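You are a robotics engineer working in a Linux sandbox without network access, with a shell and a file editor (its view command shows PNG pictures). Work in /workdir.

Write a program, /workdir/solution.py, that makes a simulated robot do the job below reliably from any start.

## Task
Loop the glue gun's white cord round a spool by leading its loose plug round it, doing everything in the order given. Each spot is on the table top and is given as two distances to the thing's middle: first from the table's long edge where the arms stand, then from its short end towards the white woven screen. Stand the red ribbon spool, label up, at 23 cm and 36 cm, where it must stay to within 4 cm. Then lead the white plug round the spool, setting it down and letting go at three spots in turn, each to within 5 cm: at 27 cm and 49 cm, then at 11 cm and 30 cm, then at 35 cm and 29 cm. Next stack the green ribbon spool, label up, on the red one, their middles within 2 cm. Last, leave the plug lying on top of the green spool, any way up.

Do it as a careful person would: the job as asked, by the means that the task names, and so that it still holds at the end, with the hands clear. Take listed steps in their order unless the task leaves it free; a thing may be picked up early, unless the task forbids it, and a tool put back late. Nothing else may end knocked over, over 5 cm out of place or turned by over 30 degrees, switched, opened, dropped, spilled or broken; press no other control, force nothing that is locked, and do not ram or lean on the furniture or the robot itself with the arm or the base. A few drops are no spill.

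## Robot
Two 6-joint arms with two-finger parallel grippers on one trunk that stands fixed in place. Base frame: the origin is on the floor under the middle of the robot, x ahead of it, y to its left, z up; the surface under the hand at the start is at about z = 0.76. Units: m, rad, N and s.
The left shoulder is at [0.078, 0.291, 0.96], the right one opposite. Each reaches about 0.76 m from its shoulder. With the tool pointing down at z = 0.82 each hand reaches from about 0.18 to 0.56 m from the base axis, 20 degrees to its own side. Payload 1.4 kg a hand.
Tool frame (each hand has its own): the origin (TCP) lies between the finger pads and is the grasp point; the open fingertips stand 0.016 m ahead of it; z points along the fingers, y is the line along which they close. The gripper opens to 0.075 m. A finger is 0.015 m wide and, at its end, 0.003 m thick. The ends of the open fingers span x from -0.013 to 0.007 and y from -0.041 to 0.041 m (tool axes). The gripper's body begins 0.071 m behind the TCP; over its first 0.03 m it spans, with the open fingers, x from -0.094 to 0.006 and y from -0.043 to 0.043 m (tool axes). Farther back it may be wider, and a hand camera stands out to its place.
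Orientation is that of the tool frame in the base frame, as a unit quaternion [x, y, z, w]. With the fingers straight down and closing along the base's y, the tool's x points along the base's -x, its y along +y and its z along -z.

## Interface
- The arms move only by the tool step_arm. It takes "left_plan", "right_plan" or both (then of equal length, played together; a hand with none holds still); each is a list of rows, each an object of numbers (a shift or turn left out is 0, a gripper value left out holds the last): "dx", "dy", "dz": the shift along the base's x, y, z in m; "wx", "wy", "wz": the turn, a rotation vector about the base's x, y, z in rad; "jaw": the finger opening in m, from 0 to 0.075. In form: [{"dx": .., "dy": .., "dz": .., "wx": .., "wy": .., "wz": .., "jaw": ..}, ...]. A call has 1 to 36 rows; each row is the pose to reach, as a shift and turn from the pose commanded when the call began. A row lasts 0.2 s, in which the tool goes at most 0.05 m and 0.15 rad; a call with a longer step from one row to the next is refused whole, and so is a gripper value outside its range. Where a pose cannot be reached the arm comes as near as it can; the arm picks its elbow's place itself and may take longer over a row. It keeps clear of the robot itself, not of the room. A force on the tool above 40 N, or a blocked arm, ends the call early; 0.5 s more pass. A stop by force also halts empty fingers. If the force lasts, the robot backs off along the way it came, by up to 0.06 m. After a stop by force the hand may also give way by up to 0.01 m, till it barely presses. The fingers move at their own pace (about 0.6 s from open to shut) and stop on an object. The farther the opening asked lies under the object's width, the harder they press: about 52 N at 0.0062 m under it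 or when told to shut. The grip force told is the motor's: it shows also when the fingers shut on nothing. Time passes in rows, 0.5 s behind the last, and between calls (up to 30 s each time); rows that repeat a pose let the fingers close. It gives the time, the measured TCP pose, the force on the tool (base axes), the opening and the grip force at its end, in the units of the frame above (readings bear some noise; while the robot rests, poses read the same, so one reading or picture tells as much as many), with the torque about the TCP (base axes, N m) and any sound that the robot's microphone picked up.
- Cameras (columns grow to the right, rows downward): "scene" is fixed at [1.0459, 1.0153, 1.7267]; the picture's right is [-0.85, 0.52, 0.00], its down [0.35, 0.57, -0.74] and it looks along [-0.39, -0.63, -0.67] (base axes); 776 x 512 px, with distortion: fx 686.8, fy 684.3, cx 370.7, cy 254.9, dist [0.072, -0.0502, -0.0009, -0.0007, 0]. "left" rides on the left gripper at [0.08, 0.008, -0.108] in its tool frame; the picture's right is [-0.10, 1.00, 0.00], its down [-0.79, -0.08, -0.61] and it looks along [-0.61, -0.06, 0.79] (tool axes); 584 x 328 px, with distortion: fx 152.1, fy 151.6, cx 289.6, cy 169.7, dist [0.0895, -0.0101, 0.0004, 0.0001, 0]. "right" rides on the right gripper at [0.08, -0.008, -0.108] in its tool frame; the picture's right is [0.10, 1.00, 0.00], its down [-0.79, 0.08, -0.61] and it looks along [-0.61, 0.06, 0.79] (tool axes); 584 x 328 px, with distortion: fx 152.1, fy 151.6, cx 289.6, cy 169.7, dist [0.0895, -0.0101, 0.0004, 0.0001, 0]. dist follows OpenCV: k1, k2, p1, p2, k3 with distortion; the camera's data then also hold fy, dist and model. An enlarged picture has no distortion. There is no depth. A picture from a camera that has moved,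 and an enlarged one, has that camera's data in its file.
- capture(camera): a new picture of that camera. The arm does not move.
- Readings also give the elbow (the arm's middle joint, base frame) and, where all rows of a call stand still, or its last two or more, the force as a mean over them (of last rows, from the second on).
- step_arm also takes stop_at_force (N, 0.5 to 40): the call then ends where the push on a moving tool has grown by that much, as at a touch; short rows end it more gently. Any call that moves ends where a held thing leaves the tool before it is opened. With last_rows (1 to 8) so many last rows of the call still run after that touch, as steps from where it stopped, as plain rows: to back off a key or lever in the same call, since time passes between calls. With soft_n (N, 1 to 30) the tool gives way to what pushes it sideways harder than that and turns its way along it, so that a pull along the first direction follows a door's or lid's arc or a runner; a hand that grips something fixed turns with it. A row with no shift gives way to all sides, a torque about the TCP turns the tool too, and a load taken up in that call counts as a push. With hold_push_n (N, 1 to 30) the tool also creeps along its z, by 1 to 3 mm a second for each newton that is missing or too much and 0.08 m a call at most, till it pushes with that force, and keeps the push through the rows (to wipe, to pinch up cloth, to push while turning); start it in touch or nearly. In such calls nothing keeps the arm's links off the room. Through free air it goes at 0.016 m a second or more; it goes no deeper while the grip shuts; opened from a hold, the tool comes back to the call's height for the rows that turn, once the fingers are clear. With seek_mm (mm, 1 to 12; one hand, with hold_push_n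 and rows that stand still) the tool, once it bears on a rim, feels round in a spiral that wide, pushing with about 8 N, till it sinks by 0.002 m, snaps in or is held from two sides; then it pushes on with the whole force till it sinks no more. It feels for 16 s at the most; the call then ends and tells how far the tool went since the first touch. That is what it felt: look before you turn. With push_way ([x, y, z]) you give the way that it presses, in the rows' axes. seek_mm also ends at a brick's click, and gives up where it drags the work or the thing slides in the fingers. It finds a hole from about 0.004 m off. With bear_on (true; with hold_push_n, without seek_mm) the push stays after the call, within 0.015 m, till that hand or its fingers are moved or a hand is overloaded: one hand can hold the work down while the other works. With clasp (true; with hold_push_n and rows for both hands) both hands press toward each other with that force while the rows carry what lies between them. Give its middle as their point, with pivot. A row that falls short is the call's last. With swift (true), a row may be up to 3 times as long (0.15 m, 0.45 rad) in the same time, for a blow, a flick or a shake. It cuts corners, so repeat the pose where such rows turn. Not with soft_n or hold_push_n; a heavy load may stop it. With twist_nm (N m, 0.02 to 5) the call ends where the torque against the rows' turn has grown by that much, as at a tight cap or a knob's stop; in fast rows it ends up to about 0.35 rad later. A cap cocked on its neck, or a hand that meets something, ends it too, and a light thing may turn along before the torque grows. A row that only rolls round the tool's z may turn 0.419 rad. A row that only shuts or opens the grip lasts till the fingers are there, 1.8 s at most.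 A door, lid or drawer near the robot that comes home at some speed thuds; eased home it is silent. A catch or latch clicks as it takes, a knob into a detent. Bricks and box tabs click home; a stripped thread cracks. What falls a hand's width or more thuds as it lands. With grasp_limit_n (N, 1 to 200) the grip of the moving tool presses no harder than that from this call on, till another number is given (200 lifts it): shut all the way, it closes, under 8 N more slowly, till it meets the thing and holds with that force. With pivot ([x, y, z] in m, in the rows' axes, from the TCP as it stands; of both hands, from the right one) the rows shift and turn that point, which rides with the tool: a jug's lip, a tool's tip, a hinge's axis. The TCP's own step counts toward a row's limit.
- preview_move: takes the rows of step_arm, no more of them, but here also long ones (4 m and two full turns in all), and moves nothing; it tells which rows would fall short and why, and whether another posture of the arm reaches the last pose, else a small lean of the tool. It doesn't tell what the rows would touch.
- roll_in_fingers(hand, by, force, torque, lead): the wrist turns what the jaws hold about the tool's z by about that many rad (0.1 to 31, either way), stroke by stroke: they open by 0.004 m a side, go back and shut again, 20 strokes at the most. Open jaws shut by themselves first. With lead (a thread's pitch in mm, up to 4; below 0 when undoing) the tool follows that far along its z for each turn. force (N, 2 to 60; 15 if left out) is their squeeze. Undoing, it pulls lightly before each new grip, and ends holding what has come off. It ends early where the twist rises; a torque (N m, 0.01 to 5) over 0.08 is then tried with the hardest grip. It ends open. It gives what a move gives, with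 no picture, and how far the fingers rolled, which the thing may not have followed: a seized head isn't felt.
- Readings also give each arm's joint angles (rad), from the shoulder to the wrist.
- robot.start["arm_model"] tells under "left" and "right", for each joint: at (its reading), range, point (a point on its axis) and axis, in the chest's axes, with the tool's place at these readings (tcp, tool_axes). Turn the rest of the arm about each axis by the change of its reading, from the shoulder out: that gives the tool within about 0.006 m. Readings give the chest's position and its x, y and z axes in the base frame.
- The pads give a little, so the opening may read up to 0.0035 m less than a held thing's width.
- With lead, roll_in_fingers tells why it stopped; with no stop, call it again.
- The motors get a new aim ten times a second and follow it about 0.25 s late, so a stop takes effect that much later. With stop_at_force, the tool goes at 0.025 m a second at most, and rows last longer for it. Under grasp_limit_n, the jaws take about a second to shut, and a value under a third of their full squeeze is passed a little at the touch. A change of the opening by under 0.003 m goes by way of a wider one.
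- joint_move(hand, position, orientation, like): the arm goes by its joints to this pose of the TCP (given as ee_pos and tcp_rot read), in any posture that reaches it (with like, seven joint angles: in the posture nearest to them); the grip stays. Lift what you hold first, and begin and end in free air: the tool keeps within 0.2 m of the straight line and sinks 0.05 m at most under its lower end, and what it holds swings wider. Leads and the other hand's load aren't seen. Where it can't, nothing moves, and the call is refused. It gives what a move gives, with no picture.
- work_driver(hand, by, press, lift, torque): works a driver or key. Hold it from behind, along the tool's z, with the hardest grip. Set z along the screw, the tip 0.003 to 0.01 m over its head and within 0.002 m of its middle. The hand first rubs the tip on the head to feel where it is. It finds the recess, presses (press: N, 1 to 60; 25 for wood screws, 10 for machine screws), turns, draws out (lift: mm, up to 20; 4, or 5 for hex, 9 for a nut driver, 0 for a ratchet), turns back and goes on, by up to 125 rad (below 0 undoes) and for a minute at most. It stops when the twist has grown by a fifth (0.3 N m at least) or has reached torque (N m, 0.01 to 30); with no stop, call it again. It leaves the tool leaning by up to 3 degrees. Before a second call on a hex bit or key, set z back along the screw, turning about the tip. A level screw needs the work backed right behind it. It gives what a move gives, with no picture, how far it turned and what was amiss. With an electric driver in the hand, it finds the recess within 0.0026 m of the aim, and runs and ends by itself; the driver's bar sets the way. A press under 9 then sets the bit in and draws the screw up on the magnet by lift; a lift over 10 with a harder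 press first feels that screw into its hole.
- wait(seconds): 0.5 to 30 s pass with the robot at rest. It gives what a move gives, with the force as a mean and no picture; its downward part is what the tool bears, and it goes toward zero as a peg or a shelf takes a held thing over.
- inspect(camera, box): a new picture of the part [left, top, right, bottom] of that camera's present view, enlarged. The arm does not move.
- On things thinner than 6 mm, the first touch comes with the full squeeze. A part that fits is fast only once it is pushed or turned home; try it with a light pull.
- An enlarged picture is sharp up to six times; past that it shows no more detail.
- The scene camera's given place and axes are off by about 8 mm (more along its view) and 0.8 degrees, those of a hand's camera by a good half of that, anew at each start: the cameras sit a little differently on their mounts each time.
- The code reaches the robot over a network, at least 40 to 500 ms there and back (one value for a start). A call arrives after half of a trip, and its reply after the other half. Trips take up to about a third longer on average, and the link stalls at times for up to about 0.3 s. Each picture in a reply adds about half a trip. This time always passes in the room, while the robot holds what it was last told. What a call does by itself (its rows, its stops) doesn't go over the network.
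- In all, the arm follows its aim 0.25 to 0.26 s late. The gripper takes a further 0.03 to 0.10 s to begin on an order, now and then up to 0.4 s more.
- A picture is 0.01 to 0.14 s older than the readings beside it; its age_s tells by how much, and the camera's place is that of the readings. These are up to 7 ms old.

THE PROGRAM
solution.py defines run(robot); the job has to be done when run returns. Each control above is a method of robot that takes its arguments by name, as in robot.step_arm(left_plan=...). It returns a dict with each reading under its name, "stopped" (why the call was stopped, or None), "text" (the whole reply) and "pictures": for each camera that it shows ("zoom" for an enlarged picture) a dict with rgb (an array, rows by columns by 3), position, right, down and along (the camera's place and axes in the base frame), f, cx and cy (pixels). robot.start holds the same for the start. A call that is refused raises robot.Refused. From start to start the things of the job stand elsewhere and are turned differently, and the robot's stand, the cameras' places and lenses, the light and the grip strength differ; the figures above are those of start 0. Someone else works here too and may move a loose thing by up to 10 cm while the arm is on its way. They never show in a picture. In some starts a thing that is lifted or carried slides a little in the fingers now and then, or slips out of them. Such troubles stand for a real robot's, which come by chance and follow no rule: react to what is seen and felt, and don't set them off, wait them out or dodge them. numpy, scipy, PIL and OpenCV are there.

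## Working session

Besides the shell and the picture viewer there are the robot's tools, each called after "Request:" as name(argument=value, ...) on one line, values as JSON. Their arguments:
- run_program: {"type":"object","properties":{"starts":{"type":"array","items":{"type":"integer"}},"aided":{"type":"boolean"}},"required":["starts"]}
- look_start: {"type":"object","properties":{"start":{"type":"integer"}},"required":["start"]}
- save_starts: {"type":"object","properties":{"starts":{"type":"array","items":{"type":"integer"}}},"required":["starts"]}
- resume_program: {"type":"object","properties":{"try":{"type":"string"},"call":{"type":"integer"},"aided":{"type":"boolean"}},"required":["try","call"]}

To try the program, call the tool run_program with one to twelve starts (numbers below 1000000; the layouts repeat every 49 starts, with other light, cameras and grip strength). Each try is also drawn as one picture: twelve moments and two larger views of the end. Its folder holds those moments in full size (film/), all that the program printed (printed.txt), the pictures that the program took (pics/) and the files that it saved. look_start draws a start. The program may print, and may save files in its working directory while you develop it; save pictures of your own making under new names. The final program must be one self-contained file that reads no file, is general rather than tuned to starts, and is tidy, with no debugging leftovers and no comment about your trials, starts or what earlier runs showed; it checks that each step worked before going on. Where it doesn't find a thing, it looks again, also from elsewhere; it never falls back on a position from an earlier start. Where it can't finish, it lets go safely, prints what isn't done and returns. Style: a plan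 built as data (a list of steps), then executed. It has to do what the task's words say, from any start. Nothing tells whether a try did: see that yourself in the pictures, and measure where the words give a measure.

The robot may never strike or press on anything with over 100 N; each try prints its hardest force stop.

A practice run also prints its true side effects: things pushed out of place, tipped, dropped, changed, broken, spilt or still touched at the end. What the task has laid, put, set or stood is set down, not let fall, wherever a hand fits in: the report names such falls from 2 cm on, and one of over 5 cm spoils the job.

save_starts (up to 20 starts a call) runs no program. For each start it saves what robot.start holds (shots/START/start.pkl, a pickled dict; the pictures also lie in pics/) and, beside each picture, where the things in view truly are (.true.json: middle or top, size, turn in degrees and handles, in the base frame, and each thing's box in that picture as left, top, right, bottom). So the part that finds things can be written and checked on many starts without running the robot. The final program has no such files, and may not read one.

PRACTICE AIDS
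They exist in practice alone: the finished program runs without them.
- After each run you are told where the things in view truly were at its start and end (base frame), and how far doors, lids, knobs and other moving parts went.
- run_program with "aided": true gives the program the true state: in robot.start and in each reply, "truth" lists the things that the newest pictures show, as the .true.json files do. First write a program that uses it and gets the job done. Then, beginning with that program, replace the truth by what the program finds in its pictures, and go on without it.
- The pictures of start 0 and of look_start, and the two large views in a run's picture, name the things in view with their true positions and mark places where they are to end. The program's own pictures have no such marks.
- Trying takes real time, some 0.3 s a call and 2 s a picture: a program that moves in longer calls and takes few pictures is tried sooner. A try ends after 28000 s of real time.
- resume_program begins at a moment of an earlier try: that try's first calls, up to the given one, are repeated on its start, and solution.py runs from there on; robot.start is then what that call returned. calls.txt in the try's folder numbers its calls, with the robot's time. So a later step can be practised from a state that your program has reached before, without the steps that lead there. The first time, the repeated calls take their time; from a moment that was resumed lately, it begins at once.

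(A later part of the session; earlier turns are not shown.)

```bash
cd /workdir && cat src/d_arm*
```

```text
# ---------------------------------------------------------------- moving

HAND_BALLS = np.array([(0, 0, 0), (-0.015, 0, -0.04), (-0.07, 0, -0.08), (-0.015, 0, -0.08), (-0.044, 0, -0.12),
                       (0.04, 0, -0.11), (0.08, 0, -0.108)])
BALLS = np.array([0.03, 0.045, 0.08, 0.065, 0.045, 0.02, 0.025, 0.045, 0.05, 0.04, 0.04])


def outside(a, b):
    """Distance from a corner-shaped solid, given the distances beyond its two faces; negative inside it."""
    return np.hypot(np.maximum(a, 0), np.maximum(b, 0)) + np.minimum(np.maximum(a, b), 0)


def tool_rotation(bearing, pitch, yaw, roll):
    """Tool orientation from the arm's bearing and its wrist angles; all zero is fingers down, camera behind."""
    bearing, pitch, yaw, roll = np.broadcast_arrays(bearing, pitch, yaw, roll)
    lean = Rotation.from_euler("ZYX", np.stack([bearing, -pitch, yaw], -1).reshape(-1, 3)).as_matrix()
    return (lean @ np.diag([-1.0, 1.0, -1.0]) @ turn_z(roll.ravel() * 1.0)).reshape(roll.shape + (3, 3))


def hand_outline(opening):
    """Points on the outside of the fingers, the gripper's body and the camera, in the tool frame."""
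    fingers = [(x, side * (opening / 2 + thick), z) for side in (-1, 1)
               for z, thick, xs in ((0.016, 0.003, (-0.013, 0.007)), (-0.01, 0.007, (-0.025, 0.007)),
                                    (-0.04, 0.016, (-0.05, -0.02, 0.007)), (-0.065, 0.026, (-0.06, -0.03, 0.007)))
               for x in xs]
    body = [(x, y, z) for x, z in ((-0.094, -0.065), (-0.094, -0.1), (-0.085, -0.14), (0.007, -0.071))
            for y in np.linspace(-0.06, 0.06, 5)]
    camera = [np.array([0.08, 0.0, -0.108]) + d for d in np.r_[np.eye(3), -np.eye(3)] * [0.017, 0.025, 0.017]]
    return np.array(fingers + body + camera + [(0.04, 0.0, -0.11)])


def hand_solids(opening):
    """Convex solids that cover the fingers and the gripper's body, in the tool frame."""
    cuts = ((0.017, 0.004, -0.007), (-0.004, 0.008, -0.017), (-0.03, 0.02, -0.035), (-0.052, 0.03, -0.06), (-0.071, 0.03, -0.09))
    solids = [[(x, y, z) for x in (-0.094, 0.008) for y in (-0.062, 0.062) for z in (-0.06, -0.1)]]
    for side in (-1, 1):
        for pair in zip(cuts, cuts[1:]):
            solids.append([(x, side * (opening / 2 + y), z) for z, thick, back in pair
                           for x in (back, 0.008) for y in (-0.001, thick)])
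    return np.array(solids)


class Reach:
    """Closed-form kinematics of one arm, from the robot's own description of it."""

    def __init__(self, model, chest):
        joints = [0, 1, 3, 4, 5, 6]
        points, axes = np.array(model["point"])[joints] + chest, np.array(model["axis"])[joints]
        tcp, rot = np.array(model["tcp"]) + chest, np.array(model["tool_axes"]).T
        wrist = points[5] + axes[5] * ((points[4] - points[5]) @ axes[5])
        self.base = at_height(points[0], points[1, 2])
        self.stand_off = gap(points[1], self.base)
        self.links = np.linalg.norm(np.diff([*points[1:4], wrist], axis=0), axis=1)
        self.wrist = rot.T @ (wrist - tcp)
        ranges = np.array(model["range"])[joints[1:]]
        self.limits = ranges + (self.joints(tcp, rot)[0] - np.array(model["at"])[joints[1:]])[:, None]
        self.limits[3:] = np.diff(ranges[3:]) / 2 * [-1, 1]

    def wrist_angles(self, pos, rot):
        """Bearing, pitch, yaw and roll, as tool_rotation takes them."""
        z, x = rot[..., 2], rot[..., 0]
        out = unit((pos + rot @ self.wrist - self.base) * FLAT)
        pitch = np.arctan2((z * out).sum(-1), -z[..., 2])
        yaw = np.arcsin(np.clip((z * np.cross(UP, out)).sum(-1), -1, 1))
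        back = -out * np.cos(pitch)[..., None] - UP * np.sin(pitch)[..., None]
        roll = np.arctan2((np.cross(back, x) * z).sum(-1), (back * x).sum(-1))
        return np.stack([heading(out), pitch, yaw, roll], -1)

    def joints(self, pos, rot):
        """Shoulder, elbow and the three wrist joints for tool poses, and the span from shoulder to wrist."""
        _, pitch, yaw, roll = np.moveaxis(self.wrist_angles(pos, rot), -1, 0)
        upper, fore, link = self.links
        wrist = pos + rot @ self.wrist
        out = gap(wrist, self.base) - self.stand_off - link * np.sin(pitch)
        rise = wrist[..., 2] - self.base[2] + link * np.cos(pitch)
        span = np.hypot(out, rise)
        bend = np.arccos(np.clip((span ** 2 - upper ** 2 - fore ** 2) / (2 * upper * fore), -1, 1))
        shoulder = np.arctan2(out, rise) - np.arctan2(fore * np.sin(bend), upper + fore * np.cos(bend))
        return np.stack([shoulder, bend, np.pi - pitch - shoulder - bend, yaw, roll], -1), span

    def spare(self, pos, rot):
        """Reach left over at these tool poses; negative where a pose is out of reach or near a joint's end."""
        q, span = self.joints(pos, rot)
        free = ((q > self.limits[:, 0] + 0.08) & (q < self.limits[:, 1] - 0.08)).all(-1)
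        free &= (abs(q[..., 3]) < 0.9) & (span > 0.15)
        return np.where(free, self.links[:2].sum() - span, -1.0)

    def ease(self, pos, rot):
        """These poses, changed as far as the arm's length, its wrist and the robot's body demand."""
        for _ in range(8):
            q, span = self.joints(pos, rot)
            bearing, pitch, yaw, roll = self.wrist_angles(pos, rot).T
            pos = pos + np.outer(np.maximum(0.008 - self.room(pos, rot), 0.0), [0.7, 0.0, 0.3])
            pos = pos - np.maximum(span - self.links[:2].sum() + 0.008, 0.0)[:, None] * turn_z(bearing)[..., 0]
            pitch = pitch + 0.6 * np.clip(q[:, 2] - self.limits[2, 1] + 0.08, 0.0, 0.3)
            rot = tool_rotation(bearing, pitch, np.clip(yaw, -0.95, 0.95), np.clip(roll, *self.limits[4] * 0.97))
        return pos, rot

    def between(self, pos, rot, step):
        """Poses a row apart on the way from the first of these through the others, turning by the wrist's own angles."""
        places = np.c_[pos, self.wrist_angles(pos, rot)]
        fine = tool_rotation(*np.linspace(places[:-1, 3:], places[1:, 3:], 11).T)
        turns = 10 * np.arccos(np.clip(((fine[:, 1:] * fine[:, :-1]).sum((2, 3)) - 1) / 2, -1, 1)).max(1)
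        counts = np.maximum(np.linalg.norm(np.diff(pos, axis=0), axis=1) / step, turns / 0.14).astype(int) + 1
        way = np.concatenate([np.linspace(a, b, count + 1)[1:] for a, b, count in zip(places, places[1:], counts)])
        return way[:, :3], tool_rotation(*way[:, 3:].T)

    def balls(self, pos, rot):
        """Centres of the balls (radii in BALLS) that cover the hand and the forearm at these poses."""
        shoulder = self.joints(pos, rot)[0][..., :1]
        pitch = self.wrist_angles(pos, rot)[..., 1:2]
        wrist = pos + rot @ self.wrist
        out = unit((wrist - self.base) * FLAT)
        elbow = self.base + self.stand_off * out + self.links[0] * (np.sin(shoulder) * out + np.cos(shoulder) * UP)
        joint = wrist - self.links[2] * (np.sin(pitch) * out - np.cos(pitch) * UP)
        arm = np.stack([wrist, joint, 0.67 * joint + 0.33 * elbow, 0.33 * joint + 0.67 * elbow], -2)
        return np.concatenate([pos[..., None, :] + HAND_BALLS @ np.swapaxes(rot, -1, -2), arm], -2)

    def room(self, pos, rot):
        """How far the hand stays from the robot's plinth and from the foot of its own arm."""
        balls = self.balls(pos, rot)
        plinth = outside(balls[..., 0] - PLINTH_X, balls[..., 2] - PLINTH_Z)
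        foot = outside(gap(balls, self.base) - 0.055, balls[..., 2] - self.base[2])
        return np.minimum((np.minimum(plinth, foot) - BALLS).min(-1), gap(pos + rot @ self.wrist, self.base) - 0.06)

    def facing(self, pos, pitch=0.0, roll=0.0):
        """The orientation that leans the fingers outwards by pitch at this place."""
        rot = tool_rotation(heading(pos - self.base), pitch, 0.0, roll)
        return tool_rotation(heading(pos + rot @ self.wrist - self.base), pitch, 0.0, roll)


class Hand:
    """One arm with its gripper and camera."""

    def __init__(self, link, name):
        start = link.robot.start
        self.link, self.name, self.bias = link, name, np.zeros(3)
        self.reach = Reach(start["arm_model"][name], np.array(start["chest position"]))
        self.aim = self.pose()
        self.lens = View(start["pictures"][name])
        pos, rot = self.aim
        self.mount = rot.T @ (self.lens.position - pos), self.lens.axes @ rot
        self.shifts = []

    def pose(self):
        reading = self.link.reading
        return reading[f"{self.name}_ee_pos"] - self.bias, Rotation.from_quat(reading[f"{self.name}_tcp_rot"]).as_matrix()

    def correct(self, error):
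        """Allow from now on for an error in the places that this hand measures."""
        self.bias, self.reach.base = self.bias + error, self.reach.base - error
        self.aim = self.aim[0] - error, self.aim[1]

    def opening(self):
        return self.link.reading[f"{self.name}_opening"]

    def send(self, rows, **options):
        reading = self.link.reading = self.link.robot.step_arm(**{f"{self.name}_plan": rows}, **options)
        if reading["stopped"] or "out of reach" in reading["text"]:
            self.aim = self.pose()
            return False
        return True

    def follow(self, poses, step=0.015, jaw=None, ease=False):
        """Move through the poses; False if the move was stopped or fell short."""
        way = self.reach.between(*map(np.array, zip(self.aim, *poses)), step)
        if ease:
            way = self.reach.between(*map(np.array, zip(self.aim, *zip(*self.reach.ease(*way)))), 0.048)
        way = list(zip(*way))
        way.append(way[-1])
        while way:
            batch, way = way[:36], way[36:]
            pos, rot = map(np.array, zip(*batch))
            values = np.c_[pos - self.aim[0], Rotation.from_matrix(rot @ self.aim[1].T).as_rotvec()]
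            grip = {} if jaw is None else {"jaw": jaw}
            if not self.send([dict(zip(("dx", "dy", "dz", "wx", "wy", "wz"), row), **grip) for row in values.tolist()]):
                return False
            self.aim = batch[-1]
        return True

    def error(self, pos, rot):
        now_pos, now_rot = self.pose()
        return pos - now_pos, Rotation.from_matrix(rot @ now_rot.T)

    def shift(self, by, step=0.01):
        return self.follow([(self.aim[0] + by, self.aim[1])], step)

    def settle(self, pos, rot, tolerance=(0.003, 0.003, 0.003), tries=4):
        """Correct the aim until the readings agree with the pose, within a tolerance along each tool axis."""
        for attempt in range(tries + 1):
            shift, turn = self.error(pos, rot)
            off = abs(shift @ rot) > tolerance
            if not off.any() and turn.magnitude() < 0.04:
                return True
            aim = self.aim[0] + 0.8 * rot @ (shift @ rot * np.where(off, 1.0, 0.5))
            if attempt == tries or np.linalg.norm(aim - pos) > 0.025:
                return False
            self.follow([(aim, turn.as_matrix() @ self.aim[1])], 0.01)

    def travel(self, pos, rot, jaw=None):
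        """Go to a pose, or near it, by way of the free air over the things on the table."""
        def raised(pos, rot):
            lowest = (pos[:, None] + hand_outline(OPEN) @ np.swapaxes(rot, 1, 2))[..., 2].min(1)
            return pos + np.outer(np.maximum(TRAVEL_Z - lowest, 0.0), UP), rot

        if gap(self.aim[0], pos) > 0.04 or self.error(pos, rot)[1].magnitude() > 0.3:
            ends = raised(*map(np.array, zip(self.aim, (pos, rot))))
            over = zip(*raised(*self.reach.between(*ends, 0.04)))
            if not self.follow([next(zip(*ends)), *over], 0.046, jaw, ease=True):
                return False
        return self.follow([(pos, rot)], 0.025, jaw, ease=True)

    def touch_down(self, level, doubt):
        """Lower the hand towards a level until it, or what it holds, bears lightly; returns the height of that."""
        self.shift(UP * min(level + doubt - self.pose()[0][2], 0.0), 0.008)
        for _ in range(12):
            before = self.pose()[0][2]
            self.shift(-0.004 * UP)
            now = self.pose()[0][2]
            if now < level - 2 * doubt or (before - now < 0.0015 and self.aim[0][2] < now - 0.008):
                break
        note("  down", now - level, before - now, self.aim[0][2] - now)
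        self.shift(UP * max(now - 0.003 - self.aim[0][2], 0.0))
        return now

    def set_jaw(self, opening, force=None):
        return self.send([{"jaw": opening}] * 2, **({"grasp_limit_n": force} if force else {}))

    def look(self, point=None, radius=None):
        """A picture from the hand camera; enlarged round a point if one is given."""
        pos, rot = self.pose()
        if point is None:
            picture = self.link.robot.capture(camera=self.name)["pictures"][self.name]
        else:
            self.lens.position, self.lens.axes = pos + rot @ self.mount[0], self.mount[1] @ rot.T
            picture = self.link.enlarge(self.name, self.lens, point, radius)
            if self.opening() > 0.05:
                shift = camera_shift(View(picture, -self.bias), pos, rot, self.opening())
                if shift is not None:
                    self.shifts.append(shift)
        view = View(picture, rot @ np.median(self.shifts or [np.zeros(3)], axis=0) - self.bias)
        view.hide(pos + hand_solids(self.opening()) @ rot.T)
        return view


class Link:
    """The robot and its latest readings."""

    def __init__(self, robot):
        self.robot, self.reading = robot, robot.start

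    def enlarge(self, camera, lens, point, radius):
        """An enlarged picture of a ball round the point."""
        sight = unit(point - lens.position)
        side = unit(np.cross(sight, lens.axes[1]))
        pixels = lens.project(point + radius * np.array([side, -side, np.cross(sight, side), np.cross(side, sight)]))
        middle, half = pixels.mean(0), np.ptp(pixels, axis=0) / 2
        half = lens.size / 2 * np.clip((2 * half / lens.size).max(), 1 / 6, 0.9)
        middle = np.clip(middle, half, lens.size - half)
        box = np.r_[np.ceil(middle - half), np.floor(middle + half)].astype(int).tolist()
        return self.robot.inspect(camera=camera, box=box)["pictures"]["zoom"]
```

```bash
cd /workdir && sed -n 1,300p src/e_job.py
```

```text
# ---------------------------------------------------------------- the job

SPOOL_GRIP, SPOOL_FORCE = 0.011, 20  # how far under its top a spool is gripped, and how hard
PLUG_GRIP, PLUG_FORCE, PLUG_WIDTHS = np.array([-0.003, 0.0, 0.0]), 30, (0.018, 0.06)
STACK_Z = TABLE_Z + 2 * SPOOL_HEIGHT
Carry = namedtuple("Carry", "cost hand grasp rots")


class Unfinished(Exception):
    """A step could not be done."""


def clearance(pos, rot, obstacles):
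    """Least distance from the open hand to the table and to upright cylinders, less a margin that grows behind the fingers."""
    outline = hand_outline(OPEN)
    points, behind = pos[..., None, :] + outline @ np.swapaxes(rot, -1, -2), np.maximum(-outline[:, 2], 0)
    least = points[..., 2] - TABLE_Z - 0.1 * behind
    for top, radius in obstacles:
        margin = 0.006 + np.minimum(0.3 * behind, 0.02)
        least = np.minimum(least, outside(gap(points, top) - radius, points[..., 2] - top[2]) - margin)
    return least.min(-1)


def strain(hand, pos, rot, obstacles):
    """How awkward these poses are for a hand: 0 if easy, 10 or more if it can't take them."""
    spare = hand.reach.spare(pos, rot)
    cost = np.where(spare > 0.004, 20 * np.maximum(0.03 - spare, 0), 10.0)
    cost += 100 * np.maximum(0.002 - clearance(pos, rot, obstacles), 0)
    return cost + 100 * np.maximum(0.015 - hand.reach.room(pos, rot), 0)


def back_off(rot):
    """The way out from a grip: back along the fingers and a little upwards."""
    return 0.02 * UP - 0.035 * rot[..., 2]


class Workplace:
    """The two hands, the table's measures and what is known of the things on it."""

    def __init__(self, robot):
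        self.link = Link(robot)
        self.hands = [Hand(self.link, name) for name in ("left", "right")]
        self.corner = self.table_axes = None
        self.spools, self.plug, self.failed_grasps = {}, None, []

    def mistrust(self, hand, rot):
        """A cost for orientations like those in which this hand has lately failed to grip."""
        return sum(0.7 * ((rot * old).sum((-1, -2)) > 2.8) for user, old in self.failed_grasps if user is hand)

    def spot(self, from_edge, from_end, height=0.0):
        return self.corner + np.array([from_edge, from_end]) @ self.table_axes + height * UP

    def obstacles(self, but=None):
        found = [(top, SPOOL_RADIUS) for colour, top in self.spools.items() if colour != but]
        if self.plug and but != "plug":
            found.append((self.plug.centre + 0.015 * UP, 0.025))
        return found

    def nearer_hand(self, point):
        return min(self.hands, key=lambda hand: gap(hand.reach.base, point))

    def park(self, hand):
        place = at_height(hand.reach.base * [1, 1.5, 1] + [0.16, 0, 0], 1.0)
        if np.linalg.norm(hand.aim[0] - place) > 0.05:
            hand.travel(place, hand.reach.facing(place, 0.2), OPEN)

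    def take_turn(self, hand):
        for other in self.hands:
            if other is not hand:
                self.park(other)

    def clear_hands(self):
        """Set down and let go of whatever is still held, and take both hands out of the way."""
        for hand in self.hands:
            if PLUG_WIDTHS[0] < hand.opening() < OPEN - 0.003:
                hand.touch_down(TABLE_Z + 0.026, 0.012)
                hand.set_jaw(OPEN)
            self.park(hand)

    def overlook(self, hand, point, side=0.0):
        """Bring a hand to where its camera looks steeply down on a point that lies so far to its side."""
        pitch, roll, ahead = grid(np.arange(-0.2, 1.1, 0.1), np.arange(-1.2, 1.21, 0.3), (0.02, 0.035))
        rots = tool_rotation(heading(point - hand.reach.base), pitch, 0.0, roll)
        pos = point - np.einsum("nij,jn->ni", rots, np.broadcast_arrays(ahead, side, 0.096))
        pos[:, 2] = np.maximum(pos[:, 2], max([TABLE_Z] + [top[2] for top, _ in self.obstacles()]) + 0.05)
        steepness = unit(pos + rots @ hand.mount[0] - point)[:, 2]
        best = np.argmin(strain(hand, pos, rots, []) - 5 * steepness + 0.4 * abs(roll) + 2 * np.maximum(-pitch, 0))
        self.take_turn(hand)
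        hand.travel(pos[best], rots[best], OPEN)

    def measure_edge(self, hand, inward, places):
        """Find an edge from above, looking along it, then measure it with the fingers close over it."""
        along = np.cross(UP, inward) * (1 if inward[1] else -1)
        rot = tool_rotation(heading(along), 0.0, 0.0, 0.0)
        for place in places:
            hand.travel(place, rot, OPEN)
            hand.look(hand.pose()[0], 0.05)
            rough = table_edge(hand.look(), inward, place + 0.1 * along, 0.25)
            if rough is None:
                continue
            over = place - rough[1] * ((place - rough[0]) @ rough[1] - 0.04)
            hand.travel(at_height(over, TABLE_Z + 0.06), rot)
            hand.look(hand.pose()[0], 0.05)
            edge = table_edge(hand.look(), inward, over + 0.03 * along, 0.14)
            if edge is not None:
                return over - edge[1] * ((over - edge[0]) @ edge[1]), edge[1]
        raise Unfinished("the table's edges were not found")

    def measure_table(self):
        hand = self.hands[0]
        self.take_turn(hand)
        places = np.array([[0.4, 0.4, 0.95], [0.34, 0.52, 0.98], [0.45, 0.3, 0.98]])
        on_end, from_end = self.measure_edge(hand, -np.eye(3)[1], places)
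        places = on_end * [0, 1, 0] + np.array([[0.28, -0.33, 0.95], [0.34, -0.25, 1.0], [0.24, -0.4, 1.0]])
        on_edge, inward = self.measure_edge(hand, np.eye(3)[0], places)
        inward = unit(inward + np.cross(UP, from_end))
        self.table_axes = np.array([inward, np.cross(inward, UP)])
        self.corner = at_height(on_edge + self.table_axes[1] * ((on_end - on_edge) @ self.table_axes[1]), TABLE_Z)
        note("corner", self.corner, np.degrees(heading(inward)))


class SpoolWork(Workplace):
    """Finding and moving the spools."""

    def search_views(self):
        """Pictures of the whole work place: the fixed camera's first, then the hands' from several places."""
        yield View(self.link.robot.capture(camera="scene")["pictures"]["scene"])
        for spot in ((0.2, 0.6), (0.22, 0.3), (0.34, 0.5), (0.3, 0.15), (0.12, 0.45), (0.3, 0.75)):
            place = self.spot(*spot, 0.19)
            hand = self.nearer_hand(place)
            self.take_turn(hand)
            hand.travel(place, hand.reach.facing(place, 0.15), OPEN)
            yield hand.look()

    def search_spool(self, colour):
        """Look for a spool from one place after another, and make sure of it from close by."""
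        for view in self.search_views():
            rough = spot_spool(view, colour, self.spot(0.27, 0.45, SPOOL_HEIGHT), (0.3, 0.45))
            if rough is not None:
                hand = self.nearer_hand(rough)
                self.overlook(hand, rough)
                self.spools[colour] = rough
                if self.see_spool(hand, colour, wide=True) is not None:
                    return
        raise Unfinished(f"the {colour} spool was not found")

    def see_spool(self, hand, colour, wide=False):
        """Measure a spool with the hand camera where it stands now: the middle of its top, or None if it is lost."""
        last = self.spools.pop(colour)
        for attempt in range(wide, 2):
            guess = spot_spool(hand.look(), colour, last, 0.16) if attempt else last
            for _ in range(2):
                top = None if guess is None else measure_spool(hand.look(guess, 0.06), colour, guess)
                note_spool(self, hand, colour, top)
                if top is not None and gap(top, guess) < 0.025:
                    self.spools[colour] = top
                    return top
                guess = top
        return None

    def study_spool(self, hand, colour):
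        """Take a hand over a spool and measure it; search for it if it is not there."""
        for _ in range(3):
            if colour not in self.spools:
                self.search_spool(colour)
            self.overlook(hand, self.spools[colour])
            if self.see_spool(hand, colour) is not None:
                return self.spools[colour]
        raise Unfinished(f"the {colour} spool could not be measured")

    def match_hands(self, colour):
        """Let both hands measure one spool, and take it that the truth lies between their measures."""
        for _ in range(3):
            tops = np.array([self.study_spool(hand, colour) for hand in self.hands[::-1]])
            if gap(*tops) < 0.05:
                self.spools[colour] = tops.mean(0)
                for hand, top in zip(self.hands[::-1], tops):
                    hand.correct((top - tops.mean(0)) * FLAT)
                note("bias", *[hand.bias for hand in self.hands])
                return
        raise Unfinished("the two hands' measures do not agree")

    def plan_spool(self, colour, goal):
        """The hand and its orientations for taking the spool and for standing its top at goal, or None."""
        best = (5.0, None)
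        lean, toward = np.meshgrid(np.arange(0, 0.9, 0.04), np.arange(-1.2, 1.21, 0.15), indexing="ij")
        for hand in self.hands:
            ends = []
            for top in (self.spools[colour], goal):
                rot = tool_rotation(heading(top - hand.reach.base) + toward, lean, 0.0, 0.0)
                pos = top - SPOOL_GRIP * UP + np.zeros_like(rot[..., 0])
                others = [other for other in self.obstacles(colour) if gap(other[0], top) > 0.03]
                cost = 0.4 * abs(toward) + np.maximum(*(strain(hand, pos + z * UP, rot, others) for z in (0.0, 0.05)))
                cost += 10 * (hand.reach.spare(pos + 0.04 * UP, rot) < 0.012) + self.mistrust(hand, rot)
                ends.append((cost.min(1), rot[np.arange(len(rot)), cost.argmin(1)]))
            total = ends[0][0] + ends[1][0] + lean[:, 0] + gap(self.spools[colour], hand.reach.base)
            if total.min() < best[0]:
                best = (total.min(), (hand, ends[0][1][total.argmin()], ends[1][1][total.argmin()]))
        return best[1]

    def hover_over(self, hand, colour, rot):
        """Measure a spool from just above with the hand so turned; True if it is about where it was thought."""
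        thought = self.spools[colour]
        self.take_turn(hand)
        hand.travel(thought + 0.05 * UP, rot, OPEN)
        top = self.see_spool(hand, colour)
        return top is not None and gap(top, thought) < 0.04

    def take_spool(self, hand, colour, rot):
        """Try to grip a spool, and keep in mind how that went; True if the hand holds it."""
        held = self.hover_over(hand, colour, rot) and self.grip_spool(hand, colour, rot)
        self.failed_grasps = [] if held else self.failed_grasps + [(hand, rot)]
        return held

    def grip_spool(self, hand, colour, rot):
        """Centre the open fingers over the spool, lower them round it and shut them; True if they hold it."""
        planned = top = self.spools[colour]
        if hand.reach.spare(top + np.outer([-SPOOL_GRIP, 0.03], UP), np.array([rot, rot])).min() < 0.01:
            return False
        for _ in range(5):
            hover = top + 0.028 * UP
            if np.linalg.norm(hover - hand.pose()[0]) > 0.012:
                hand.follow([(hover, rot)], 0.015)
            hand.settle(hover, rot, (0.004, 0.0008, 0.005))
            top = self.see_spool(hand, colour)
            if top is None or gap(top, planned) > 0.03:
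                return False
            off = (top - hand.pose()[0]) * FLAT @ rot
            if abs(off[1]) < 0.0013 and abs(off[0]) < 0.005:
                break
        if abs(off[1]) > 0.0025 or abs(off[0]) > 0.008:
            return False
        grip = top - SPOOL_GRIP * UP
        hand.shift((grip - hand.pose()[0]) * UP, 0.008)
        for _ in range(3):
            short = (grip - hand.pose()[0])[2]
            if short > -0.003 or hand.aim[0][2] < grip[2] - 0.018:
                break
            hand.shift(short * UP)
        note("  at", hand.pose()[0] - grip, off)
        if hand.pose()[0][2] < grip[2] + 0.008:
            if hand.set_jaw(0.0, SPOOL_FORCE) and hand.opening() > 2 * SPOOL_RADIUS - 0.006:
                note("  opening", hand.opening())
                return True
            note("  opening BAD", hand.opening())
            hand.set_jaw(OPEN)
        hand.follow([(top + 0.05 * UP, rot)], 0.015)
        return False

    def carry_spool(self, hand, colour, goal, put, base=None):
        """Carry the gripped spool no higher than need be and stand it with its top at goal.

        A spool that it is to stand on is looked at on the way; if that has moved, this one is stood beside it.
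        """
        start, (pos, rot) = self.spools[colour], hand.pose()
        held = rot.T @ (start - pos)
        passed = [top[2] for top, radius in self.obstacles(colour) if gap_to_way(top, start, goal) < radius + 0.055]
        lift = max(start[2], goal[2], *np.add(passed, SPOOL_HEIGHT)) + 0.02 - start[2] + pos[2]
        hand.follow([(at_height(pos, lift), hand.aim[1])], 0.015, ease=True)
        if base and gap(start, goal) > 0.12:
            beside = goal + 0.12 * unit((start - goal) * FLAT)
            if hand.follow([(at_height(beside, lift), put)], 0.02, ease=True):
                top = self.see_spool(hand, base)
                if top is None or gap(top, goal) > 0.03:
                    goal = start
        end = goal - put @ held
        if hand.opening() > SPOOL_RADIUS:
            hand.follow([(at_height(end, lift), put)], 0.02, ease=True)
        if hand.opening() > SPOOL_RADIUS:
            hand.settle(at_height(end, lift), put, (0.003, 0.003, 0.01))
            hand.touch_down(end[2], 0.009)
        hand.set_jaw(OPEN)
        pos, rot = hand.pose()
        self.spools[colour] = at_height(pos + rot @ held, goal[2])
        hand.follow([(hand.aim[0] + 0.075 * UP, hand.aim[1])], 0.012, ease=True)
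        return self.see_spool(hand, colour)

    def stand_spool(self, colour, spot, tolerance):
        """Move a spool until it is seen to stand at a spot; from one hand to the other if neither reaches both ends."""
        goal = self.spot(*spot, SPOOL_HEIGHT)
        for _ in range(8):
            if colour not in self.spools:
                self.search_spool(colour)
            if gap(self.spools[colour], goal) < tolerance and abs(self.spools[colour] - goal)[2] < SPOOL_HEIGHT / 2:
                return
            relays = [self.spot(a, b, SPOOL_HEIGHT) for a in (0.2, 0.12) for b in (0.36, 0.26, 0.46)]
            free = [relay for relay in relays if all(gap(relay, top) > 0.09 for top, _ in self.obstacles())]
            plans = ((target, self.plan_spool(colour, target)) for target in [goal] + free)
            target, plan = next((pair for pair in plans if pair[1]), (None, None))
            if plan is None:
                raise Unfinished(f"the {colour} spool is out of reach")
            hand, take, put = plan
            note("PLAN", colour, hand.name, np.degrees(np.arccos(np.clip(-take[2, 2], -1, 1))))
            if self.take_spool(hand, colour, take):
                self.carry_spool(hand, colour, target, put)
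        raise Unfinished(f"the {colour} spool would not stand in its place")

    def stack_offset(self, hand):
        """From the green spool's middle to the red one's under it, seen aslant; None if they don't show so stacked."""
        for back in (0.06, 0.1):
```

```bash
cd /workdir && sed -n 300,600p src/e_job.py; cat dev/x.py dev/rec.py
```

```text
        for back in (0.06, 0.1):
            if "green" not in self.spools or self.spools["green"][2] < STACK_Z - 0.02:
                return None
            top = self.spools["green"]
            place = top + 0.05 * UP - back * unit((top - hand.reach.base) * FLAT)
            self.take_turn(hand)
            hand.travel(place, hand.reach.facing(place, 0.3), OPEN)
            if self.see_spool(hand, "green") is not None:
                foot = self.spools["green"] - (2 * SPOOL_HEIGHT - 0.003) * UP
                found = measure_foot(hand.look(foot + 0.02 * UP, 0.07), "red", foot)
                note_foot(self, foot, found)
                if found is not None and gap(found, foot) < 0.04:
                    self.spools["red"] = self.spools["green"] + found - foot - SPOOL_HEIGHT * UP
                    return found - foot
        return None

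    def stack_spools(self, spot, aside):
        """Stand the green spool on the red one at its spot, until they are seen to be so."""
        hand = self.hands[0]
        for attempt in range(7):
            offset = self.stack_offset(hand)
            if offset is not None and gap(self.spools["red"], self.spot(*spot)) < 0.032:
                if gap(offset, 0.0) < (0.011 if attempt < 3 else 0.016):
                    return
                plan = self.plan_spool("green", self.spools["green"] + offset)
                if plan and self.take_spool(plan[0], "green", plan[1]):
                    self.carry_spool(plan[0], "green", self.spools["green"] + offset, plan[1])
                continue
            self.stand_spool("green", aside, 0.12)
            self.study_spool(hand, "red")
            self.stand_spool("red", spot, 0.015)
            plan = self.plan_spool("green", self.spools["red"] + SPOOL_HEIGHT * UP)
            if plan is None:
                self.stand_spool("green", aside, 0.03)
            elif self.hover_over(plan[0], "red", plan[2]) and self.take_spool(plan[0], "green", plan[1]):
                base = "red" if attempt < 3 else None
                self.carry_spool(plan[0], "green", self.spools["red"] + SPOOL_HEIGHT * UP, plan[2], base)
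        raise Unfinished("the green spool would not stand on the red one")


class Job(SpoolWork):
    """Finding and moving the plug, and the job as a whole."""

    def __init__(self, robot):
        super().__init__(robot)
        self.plug_seen_by = self.plug_start = self.easy_heading = None
        self.plug_missed = False

    def plug_level(self):
        return self.plug.centre[2] - plug_extent(self.plug.rot, -UP)

    def locate_plug(self, hand, guess, within):
        """Measure the plug from two sides with a hand's camera; True if both pictures show it near the guess."""
        levels = [TABLE_Z] + sorted(top[2] for top in self.spools.values() if gap(top, guess) < within + 0.02)[-1:]
        side, self.plug_seen_by = 0.07 * np.sign(hand.reach.base[1]), None
        self.overlook(hand, guess, -side)
        first = hand.look(guess, within + 0.035)
        found = [(level, find_plug(first, guess, within, level)) for level in levels]
        note_plugs(self, "FIND", first, [plugs[0] for _, plugs in found])
        found = [(level, plugs) for level, plugs in found if plugs[0].score > PLUG_FAINT]
        if not found:
            return False
        middle = np.mean([plugs[0].centre for _, plugs in found], axis=0)
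        self.overlook(hand, middle, side)
        second = hand.look(middle, 0.045 + 0.02 * len(found))
        agreed = [agreed_plug([first, second], [plugs, find_plug(second, plugs[0].centre, 0.03, level)], level)
                  for level, plugs in found]
        note_plugs(self, "PLUG", second, agreed)
        if any(agreed):
            self.plug, self.plug_seen_by = max(filter(None, agreed), key=lambda plug: plug.score), hand
        return any(agreed)

    def search_plug(self, hand=None):
        """Look for the plug where it was last, then over the table outwards from there."""
        last = self.plug.centre if self.plug else self.spot(0.4, 0.48, 0.025)
        if self.plug and self.locate_plug(hand or self.nearer_hand(last), last, 0.05):
            return
        spots = [self.spot(a, b, 0.025) for a, b in zip(*grid(np.arange(0.06, 0.55, 0.12), np.arange(0.06, 0.85, 0.12)))]
        tops = [top + 0.025 * UP for top in self.spools.values()]
        for spot in sorted([at_height(last, TABLE_Z + 0.025)] + spots + tops, key=lambda spot: gap(spot, last)):
            if self.locate_plug(self.nearer_hand(spot), spot, 0.08):
                return
        raise Unfinished("the plug was not found")

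    def find_things(self):
        self.search_spool("green")
        self.search_spool("red")
        self.search_plug()
        self.plug_start, self.plug_seen_by = self.plug.centre, None

    def plug_grip(self):
        """The point at which to grip the plug as it lies, and the level direction in which the fingers close."""
        _, centre, rot = self.plug
        side = unit(np.cross(UP, rot[:, 1]) if abs(rot[2, 1]) < 0.7 else max(rot.T[::2], key=lambda a: -abs(a[2])) * FLAT)
        middle = centre + side * (plug_extent(rot, side) - plug_extent(rot, -side)) / 2
        return middle + UP * np.clip(0.028 - plug_extent(rot, -UP), 0.0, 0.012), side

    def plug_way(self, places):
        """The grip's places for carrying the plug: up from where it lies, then a little above each of these."""
        grip = self.plug_grip()[0]
        first = at_height(grip, max(places[0][2], self.plug_level()))
        return np.array([first, *places]) + (grip[2] - self.plug_level() + 0.018) * UP

    def plan_carry(self, hand, places, turns):
        """The best grasp and orientations for carrying the plug over these places, turning it as told."""
        (grip, side), way, obstacles = self.plug_grip(), self.plug_way(places), self.obstacles("plug")
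        flip, lean = grid([0, np.pi], np.arange(-1.2, 1.21, 0.1))
        square = tool_rotation(heading(side) + np.pi / 2 + flip, 0, 0, 0)
        square = Rotation.from_rotvec(np.outer(lean, side)).as_matrix() @ square
        twist, tip = grid(np.arange(-0.5, 0.51, 0.1), np.arange(-0.8, 0.81, 0.1))
        skews = Rotation.from_rotvec(np.outer(twist, UP) + np.outer(tip, np.cross(side, UP)))
        grasps = skews.as_matrix()[None] @ square[:, None]
        pos = grip - grasps @ PLUG_GRIP + max(TABLE_Z - self.plug_level(), 0.0) * UP
        take = np.maximum(*(strain(hand, pos + part * back_off(grasps), grasps, obstacles) for part in (0.0, 0.8)))
        take += skews.magnitude() + 2 * np.maximum(skews.magnitude() - 0.3, 0)

        extra = np.arange(-2.4, 2.41, 0.15)
        angles = np.r_[0.0, turns] + np.outer(extra, np.linspace(0, 1, len(way) + 1)[1:])
        rots = turn_z(angles)[None] @ square[:, None, None]
        strains = strain(hand, way - rots @ PLUG_GRIP, rots, obstacles)
        put = strains[..., -1] + 0.1 * np.minimum(strains[..., :-1], 3).sum(-1) + 0.8 * extra ** 2
        rolls = hand.reach.wrist_angles(way - rots @ PLUG_GRIP, rots)[..., 3]
        put += np.where((abs(np.diff(rolls)) < 2.5).all(-1), 0.0, np.inf)
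        jump = abs(hand.reach.wrist_angles(pos, grasps)[..., 3, None] - rolls[:, None, :, 0]) > 2.5
        total = np.where(jump, np.inf, take[:, :, None] + put[:, None] + 0.4 * abs(lean)[:, None, None])
        i, j, k = np.unravel_index(total.argmin(), total.shape)
        note("  plan", hand.name, total.min(), np.degrees([lean[i], twist[j], tip[j], extra[k]]).round())
        return Carry(total.min(), hand, grasps[i, j], rots[i, k])

    def choose_carry(self, hands, places, turns):
        """The easiest carry by one of these hands, planned on that hand's own measure of the plug."""
        if self.plug_seen_by is None:
            self.search_plug()
        carries = [self.plan_carry(hand, places, turns) for hand in hands]
        for carry in sorted(carries, key=lambda carry: carry.cost + 0.2 * (carry.hand is not self.plug_seen_by)):
            if carry.hand is not self.plug_seen_by:
                self.search_plug(carry.hand)
                carry = self.plan_carry(carry.hand, places, turns)
            if carry.cost < 10:
                return carry
        raise Unfinished("the plug is out of reach")

    def follow_plug(self, hand, within, height_doubt):
        """Renew the plug's place from where the hand stands now; True if it shows there, lying as before."""
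        view = hand.look(self.plug.centre, within + 0.035)
        plug = track_plug(view, self.plug, within, self.plug_level())
        note_plug(self, "TRACK", view, plug)
        if plug.score < PLUG_FAINT or angle_between(plug.rot, self.plug.rot) > 0.6:
            return False
        doubt = np.array([0.012, 0.012, height_doubt])
        self.plug = self.plug._replace(centre=view.nearest(plug.centre, self.plug.centre, doubt))
        return True

    def grip_plug(self, hand, rot):
        """Bring the fingers round the plug's body, feel for the table beside it and shut them; True if they hold it."""
        def hover(distance):
            grip = self.plug_grip()[0] - rot @ PLUG_GRIP
            return at_height(grip, max(grip[2], level - tips + 0.001)) + distance * back_off(rot)

        planned, level, self.plug_seen_by = self.plug.centre, self.plug_level(), None
        tips = (hand_outline(OPEN) @ rot.T)[:, 2].min()
        self.take_turn(hand)
        hand.travel(hover(1.5), rot, OPEN)
        seen = self.follow_plug(hand, 0.04, 0.012)
        if not (seen or self.plug_missed) or gap(self.plug.centre, planned) > 0.035:
            self.plug_missed = not seen
            return False
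        self.plug_missed = False
        hand.follow([(hover(0.8), rot)])
        hand.settle(hover(0.8), rot, (0.005, 0.004, 0.006), 3)
        if level < TABLE_Z + 0.015:
            hand.shift(at_height(hover(0.0), TABLE_Z + 0.018 - tips) - hand.pose()[0])
            level = min(hand.touch_down(TABLE_Z + 0.005 - tips, 0.012) + tips, TABLE_Z + 0.024)
        self.plug = self.plug._replace(centre=self.plug.centre + (level - self.plug_level()) * UP)
        self.follow_plug(hand, 0.025, 0.003)
        hand.shift(hover(0.0) - hand.pose()[0])
        hand.settle(hover(0.0), rot, (0.003, 0.004, 0.003), 3)
        shut = hand.set_jaw(0.0, PLUG_FORCE)
        note("  opening", hand.opening(), hand.pose()[0] - hover(0.0), "level", level - TABLE_Z)
        if shut and PLUG_WIDTHS[0] < hand.opening() < PLUG_WIDTHS[1]:
            note_inhand(self, hand, "grip")
            return True
        self.let_go(hand)
        return False

    def let_go(self, hand):
        """Open the fingers slowly, so that the plug settles between them, and draw them back."""
        if hand.opening() > PLUG_WIDTHS[0]:
            hand.send([{"jaw": opening} for opening in np.repeat(np.arange(hand.opening() + 0.004, OPEN, 0.004), 2).tolist() + [OPEN]])
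        hand.set_jaw(OPEN)
        hand.follow([(hand.aim[0] + 1.7 * back_off(hand.aim[1]), hand.aim[1])], ease=True)

    def carry_plug(self, carry, places):
        """Carry the plug over these places and set it down at the last; returns how many of them it got to."""
        hand, reached = carry.hand, -1
        if not self.grip_plug(hand, carry.grasp):
            return 0
        way = self.plug_way(places)
        for pose in zip(way - carry.rots @ PLUG_GRIP, carry.rots):
            hand.follow([pose], 0.02, ease=True)
            note_way(self, hand, reached + 1, pose)
            if hand.opening() < PLUG_WIDTHS[0]:
                self.plug = self.plug._replace(centre=at_height(hand.pose()[0], TABLE_Z + 0.025))
                break
            reached += 1
        else:
            hand.settle(*pose, (0.004, 0.004, 0.01), 2)
            note_inhand(self, hand, "over")
            hand.touch_down(pose[0][2] - 0.018, 0.01)
            self.plug = self.plug._replace(centre=at_height(hand.pose()[0], places[-1][2] + 0.025))
        note_inhand(self, hand, "down")
        note_held(self, hand)
        self.let_go(hand)
        self.search_plug(hand)
        return max(reached, 0)

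    def lead_plug(self, spot, route):
        """Lead the plug along a route (spots, heights and turns in degrees) until it is seen lying at the spot."""
        goal = self.spot(*spot)
        places, turns = [self.spot(*row[:3]) for row in route], np.radians([row[3] for row in route])
        for attempt in range(8):
            done = self.carry_plug(self.choose_carry(self.hands, places, turns), places)
            miss = (goal - self.plug.centre) * FLAT
            note("  miss", miss)
            if done < len(places):
                places, turns = places[done:], turns[done:] - np.r_[0, turns][done]
            elif gap(miss, 0.0) < min(0.025 + 0.004 * attempt, 0.04) and self.plug_level() < TABLE_Z + 0.02:
                if self.easy_heading is None:
                    self.easy_heading = heading(self.plug.rot[:, 1]) - 0.35
                return
            else:
                lift = (0.06 if gap_to_way(self.spools["red"], self.plug.centre, goal) < 0.07 else 0.0) * UP
                places, turns = [goal + 0.03 * unit(miss) + lift, goal + 0.012 * unit(miss)], np.zeros(2)
        raise Unfinished("the plug would not stay at its spot")

    def plug_on_top(self, within):
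        top = self.spools["green"]
        return gap(self.plug.centre, top) < within and self.plug.centre[2] > top[2] - 0.012

    def lay_plug(self, spot, aside, rest):
        """Lay the plug on the stack, after drawing slack into the cord, until it is seen to stay there."""
        for attempt in range(6):
            if self.plug_seen_by is None:
                self.search_plug()
            top = self.spools["green"]
            pull = unit((self.plug_start - top) * FLAT)
            turn = np.clip(wrap(self.easy_heading - heading(self.plug.rot[:, 1])), -0.8, 0.8) if attempt == 0 else 0.0
            sway = pull + (self.plug.rot[2, 2] > 0.7) * unit(turn_z(turn) @ self.plug.rot[:, 1] * FLAT)
            route = np.array([(self.plug.centre - top) * FLAT + 0.07 * UP, 0.1 * UP - 0.08 * pull, 0.01 * UP - 0.007 * sway, -0.007 * sway])
            carry = self.choose_carry(self.hands, top + route, [0.0, turn, turn, turn])
            if self.plug_on_top(0.06) or self.hover_over(carry.hand, "green", carry.rots[-1]):
                self.carry_plug(carry, self.spools["green"] + route)
            self.study_spool(carry.hand, "green")
            offset = self.stack_offset(carry.hand)
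            if offset is None or gap(offset, 0.0) > 0.017 or gap(self.spools["red"], self.spot(*spot)) > 0.036:
                if "green" in self.spools and gap(self.plug.centre, self.spools["green"]) < 0.07:
                    self.lead_plug(rest, [(*rest, 0.1, 0), (*rest, 0.0, 0)])
                self.stack_spools(spot, aside)
            elif self.locate_plug(carry.hand, self.plug.centre, 0.04):
                self.see_spool(carry.hand, "green")
                note("  on top?", self.plug.centre - self.spools.get("green", 0), self.plug_level())
                if "green" in self.spools and self.plug_on_top(0.03):
                    return
                self.study_spool(carry.hand, "green")
        raise Unfinished("the plug would not stay on the green spool")


# Spots: from the table's long edge and from its short end. Routes add the plug's height and its turn in degrees.
RED_SPOT, HANDOVER_SPOT, ASIDE_SPOT = (0.23, 0.36), (0.16, 0.4), (0.24, 0.08)
PLUG_SPOTS = [(0.27, 0.49), (0.11, 0.30), (0.35, 0.29)]
PLAN = [
    ("measure the table", Job.measure_table, {}),
    ("find the spools and the plug", Job.find_things, {}),
    ("stand the green spool between the hands", Job.stand_spool, dict(colour="green", spot=HANDOVER_SPOT, tolerance=0.04)),
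    ("match the hands' measures", Job.match_hands, dict(colour="green")),
    ("stand the green spool out of the cord's way", Job.stand_spool, dict(colour="green", spot=ASIDE_SPOT, tolerance=0.04)),
    ("stand the red spool at its spot", Job.stand_spool, dict(colour="red", spot=RED_SPOT, tolerance=0.012)),
    ("lead the plug to the first spot", Job.lead_plug, dict(spot=PLUG_SPOTS[0], route=[
        (0.31, 0.5, 0.01, 0), (0.2, 0.51, 0.01, -5), (0.26, 0.5, 0.0, -15)])),
    ("lead the plug to the second spot", Job.lead_plug, dict(spot=PLUG_SPOTS[1], route=[
        (0.13, 0.45, 0.16, -10), (0.06, 0.28, 0.14, -25), (0.105, 0.3, 0.0, -25)])),
    ("lead the plug to the third spot", Job.lead_plug, dict(spot=PLUG_SPOTS[2], route=[
        (0.11, 0.28, 0.18, 0), (0.23, 0.21, 0.16, -5), (0.37, 0.27, 0.1, -10), (0.36, 0.285, 0.0, -10)])),
    ("stack the green spool on the red one", Job.stack_spools, dict(spot=RED_SPOT, aside=ASIDE_SPOT)),
    ("lay the plug on the green spool", Job.lay_plug, dict(spot=RED_SPOT, aside=ASIDE_SPOT, rest=PLUG_SPOTS[2])),
]


def run(robot):
    job = Job(robot)
    for done, (_, step, details) in enumerate(PLAN):
        try:
            step(job, **details)
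        except (Unfinished, robot.Refused) as trouble:
            print(f"Stopped: {trouble}. Not done: {'; '.join(name for name, _, _ in PLAN[done:])}.")
            break
    job.clear_hands()

def rel(j,p): return np.round((np.asarray(p)-_O[0])*100,1)
def pose_text(rot):
    a=Rotation.from_matrix(rot).as_euler('ZXY',degrees=True); return f'{(a[0]+90+180)%360-180:.0f}/{a[1]:.0f}/{a[2]:.0f}'
def note_plug(j,tag,view,p):
    t=_TRUTH.get('plug'); _DATA[-1]['fit']=(tuple(p),tuple(p),0); _DATA[-1]['shift']=view.position-_DATA[-1]['pic']['position']
    note('   '+tag,f'{p.score:.2f}',rel(j,p.centre),pose_text(p.rot),'el%.0f'%np.degrees(np.arcsin(unit(view.position-p.centre)[2])),'|',*([rel(j,t['centre']),(t['yaw']+90+180)%360-180,t['tilt']] if t else []),'i',len(_DATA)-1,'call',j.link.robot.n)
def note_plugs(j,tag,view,ps):
    for p in ps:
        if p is None: note('   '+tag,'none i',len(_DATA)-1)
        else: note_plug(j,tag,view,p)
def note_inhand(j,hand,tag):
    v=hand.look(hand.pose()[0],0.05); pos,rot=hand.pose(); t=_TRUTH.get('plug'); d=_DATA[-1]
    d['tag']='inhand '+tag; d['belief']=tuple(j.plug); d['bias']=hand.bias.copy(); d['shift']=v.position-d['pic']['position']; d['step']=_O[1]; d['spools']=dict(j.spools)
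    if t: note('   INHAND',tag,np.round((np.array(t['centre'])-pos)@rot*100,1),(t['yaw']+270)%360-180,t['tilt'],round(hand.opening(),4),'i',len(_DATA)-1)
def spools_true(j): return [rel(j,np.array(x['centre'])+[0,0,0.017]) for x in _DATA[-1]['truth'] if x['name']=='ribbon spool' and gap(x['centre'],_O[0])<0.4]
def note_spool(j,hand,colour,top):
    T=spools_true(j); m=None if top is None else rel(j,top)
    note('   spool',colour,hand.name[0],m,'%.2f'%measure_spool.best,'err',*([min((m-t for t in T),key=np.linalg.norm).round(1)] if T and top is not None else []),'i',len(_DATA)-1,'call',j.link.robot.n)
def note_foot(j,foot,found):
    note('   FOOT',None if found is None else np.round((found-foot)*100,1),*spools_true(j),'i',len(_DATA)-1)
def note_way(j,hand,i,pose):
    sh,tu=hand.error(*pose); note('   WAY',i,hand.name[0],rel(j,hand.pose()[0]),'off',np.round(sh*100,1),round(np.degrees(tu.magnitude())),hand.opening())
def note_held(j,hand):
    note('   HELD',rel(j,hand.pose()[0]),round(hand.opening(),3)); snap(j,_O[1]+'.h')
def snap(j,tag):
    c=View(j.link.robot.start['pictures']['scene']).project(_O[0]+[0.07,-0.05,0.03]).astype(int); w,h=(150,99)
    c=np.clip(c,[w,h],[776-w,512-h]); r=j.link.robot.inspect(camera='scene',box=[int(c[0]-w),int(c[1]-h),int(c[0]+w),int(c[1]+h)]); _DATA[-1]['tag']=tag
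    t=_TRUTH.get('plug')
    if t: note(tag,'plug',rel(j,t['centre']),(t['yaw']+270)%360-180,t['tilt'],*[rel(j,x['centre']) for x in r['truth'] if x['name']=='ribbon spool'],'call',j.link.robot.n,'t',j.link.reading['time_s'])
_O=[np.zeros(3),'']
def run(robot):
    robot=_Rec(robot); j=Job(robot)
    f=[t for t in robot.start.get('truth',[]) if t['name']=='craft table far end']
    if f: f=f[0]['top']; _O[0]=np.array([f[0]-0.35+0.23,f[1]+0.22-0.36,TABLE_Z])
    note('origin',_O[0])
    try:
        for tag,(name,step,details) in zip('table find hand match aside red s1 s2 s3 stacked end'.split(),PLAN):
            _O[1]=tag; note('STEP',name,'call',robot.n); step(j,**details)
            if tag=='table':
                if not f: _O[0]=j.spot(0.23,0.36); note('origin',_O[0])
                note('goal error',rel(j,j.spot(0.23,0.36)))
            if tag=='end': j.clear_hands(); robot.wait(seconds=3)
            if tag in('red','s1','s2','s3','stacked','end'): snap(j,tag)
        note('RESULT done')
    except Unfinished as e: note('UNFINISHED',e); print('UNFINISHED',e); j.clear_hands(); snap(j,'end')
    except Exception: note('CRASH',_tb.format_exc()); print('CRASH')
    finally: _pickle.dump(_DATA,open('data.pkl','wb'))

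# ---- development recorder
import pickle as _pickle, traceback as _tb
_LOG=open('log.txt','w'); _DATA=[]; _TRUTH={}
np.set_printoptions(precision=4,suppress=True,linewidth=200)
def note(*a):
    print(*[round(x,4) if isinstance(x,float) else x for x in a],file=_LOG); _LOG.flush()
class _Rec:
    def __init__(s,r): s._r=r; s.start=r.start; s.Refused=r.Refused; s.last=r.start; s.tag=''; s.n=0
    def __getattr__(s,name):
        f=getattr(s._r,name)
        def call(**kw):
            r=f(**kw); s.n+=1
            if 'time_s' in r: s.last=r
            if r.get('stopped'): note('   STOP',name,r['stopped'])
            extra=[l for l in r['text'].split('\n') if 'sound' in l or 'short' in l or 'heard' in l]
            if extra: note('   TEXT',extra[0][:10],extra[0][-95:])
            for t in r.get('truth') or []:
                if t['name']=='glue gun plug': _TRUTH['plug']=t
            for k,p in r.get('pictures',{}).items():
                cam=kw.get('camera',k); q=dict(p); q['rgb']=None
                q['jpg']=cv2.imencode('.png',p['rgb'])[1]
                _DATA.append(dict(n=s.n,cam=cam,zoom=k=='zoom',tag=_tb.extract_stack()[-4].name+'/'+_tb.extract_stack()[-3].name,pic=q,t=s.last['time_s'],
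                    truth=[t for t in r.get('truth') or [] if t['name'] in('glue gun plug','ribbon spool','craft table far end')],
                    pose=None if cam=='scene' else (np.array(s.last[cam+'_ee_pos']),Rotation.from_quat(s.last[cam+'_tcp_rot']).as_matrix()),
                    opening=None if cam=='scene' else s.last[cam+'_opening']))
            return r
        return call
```

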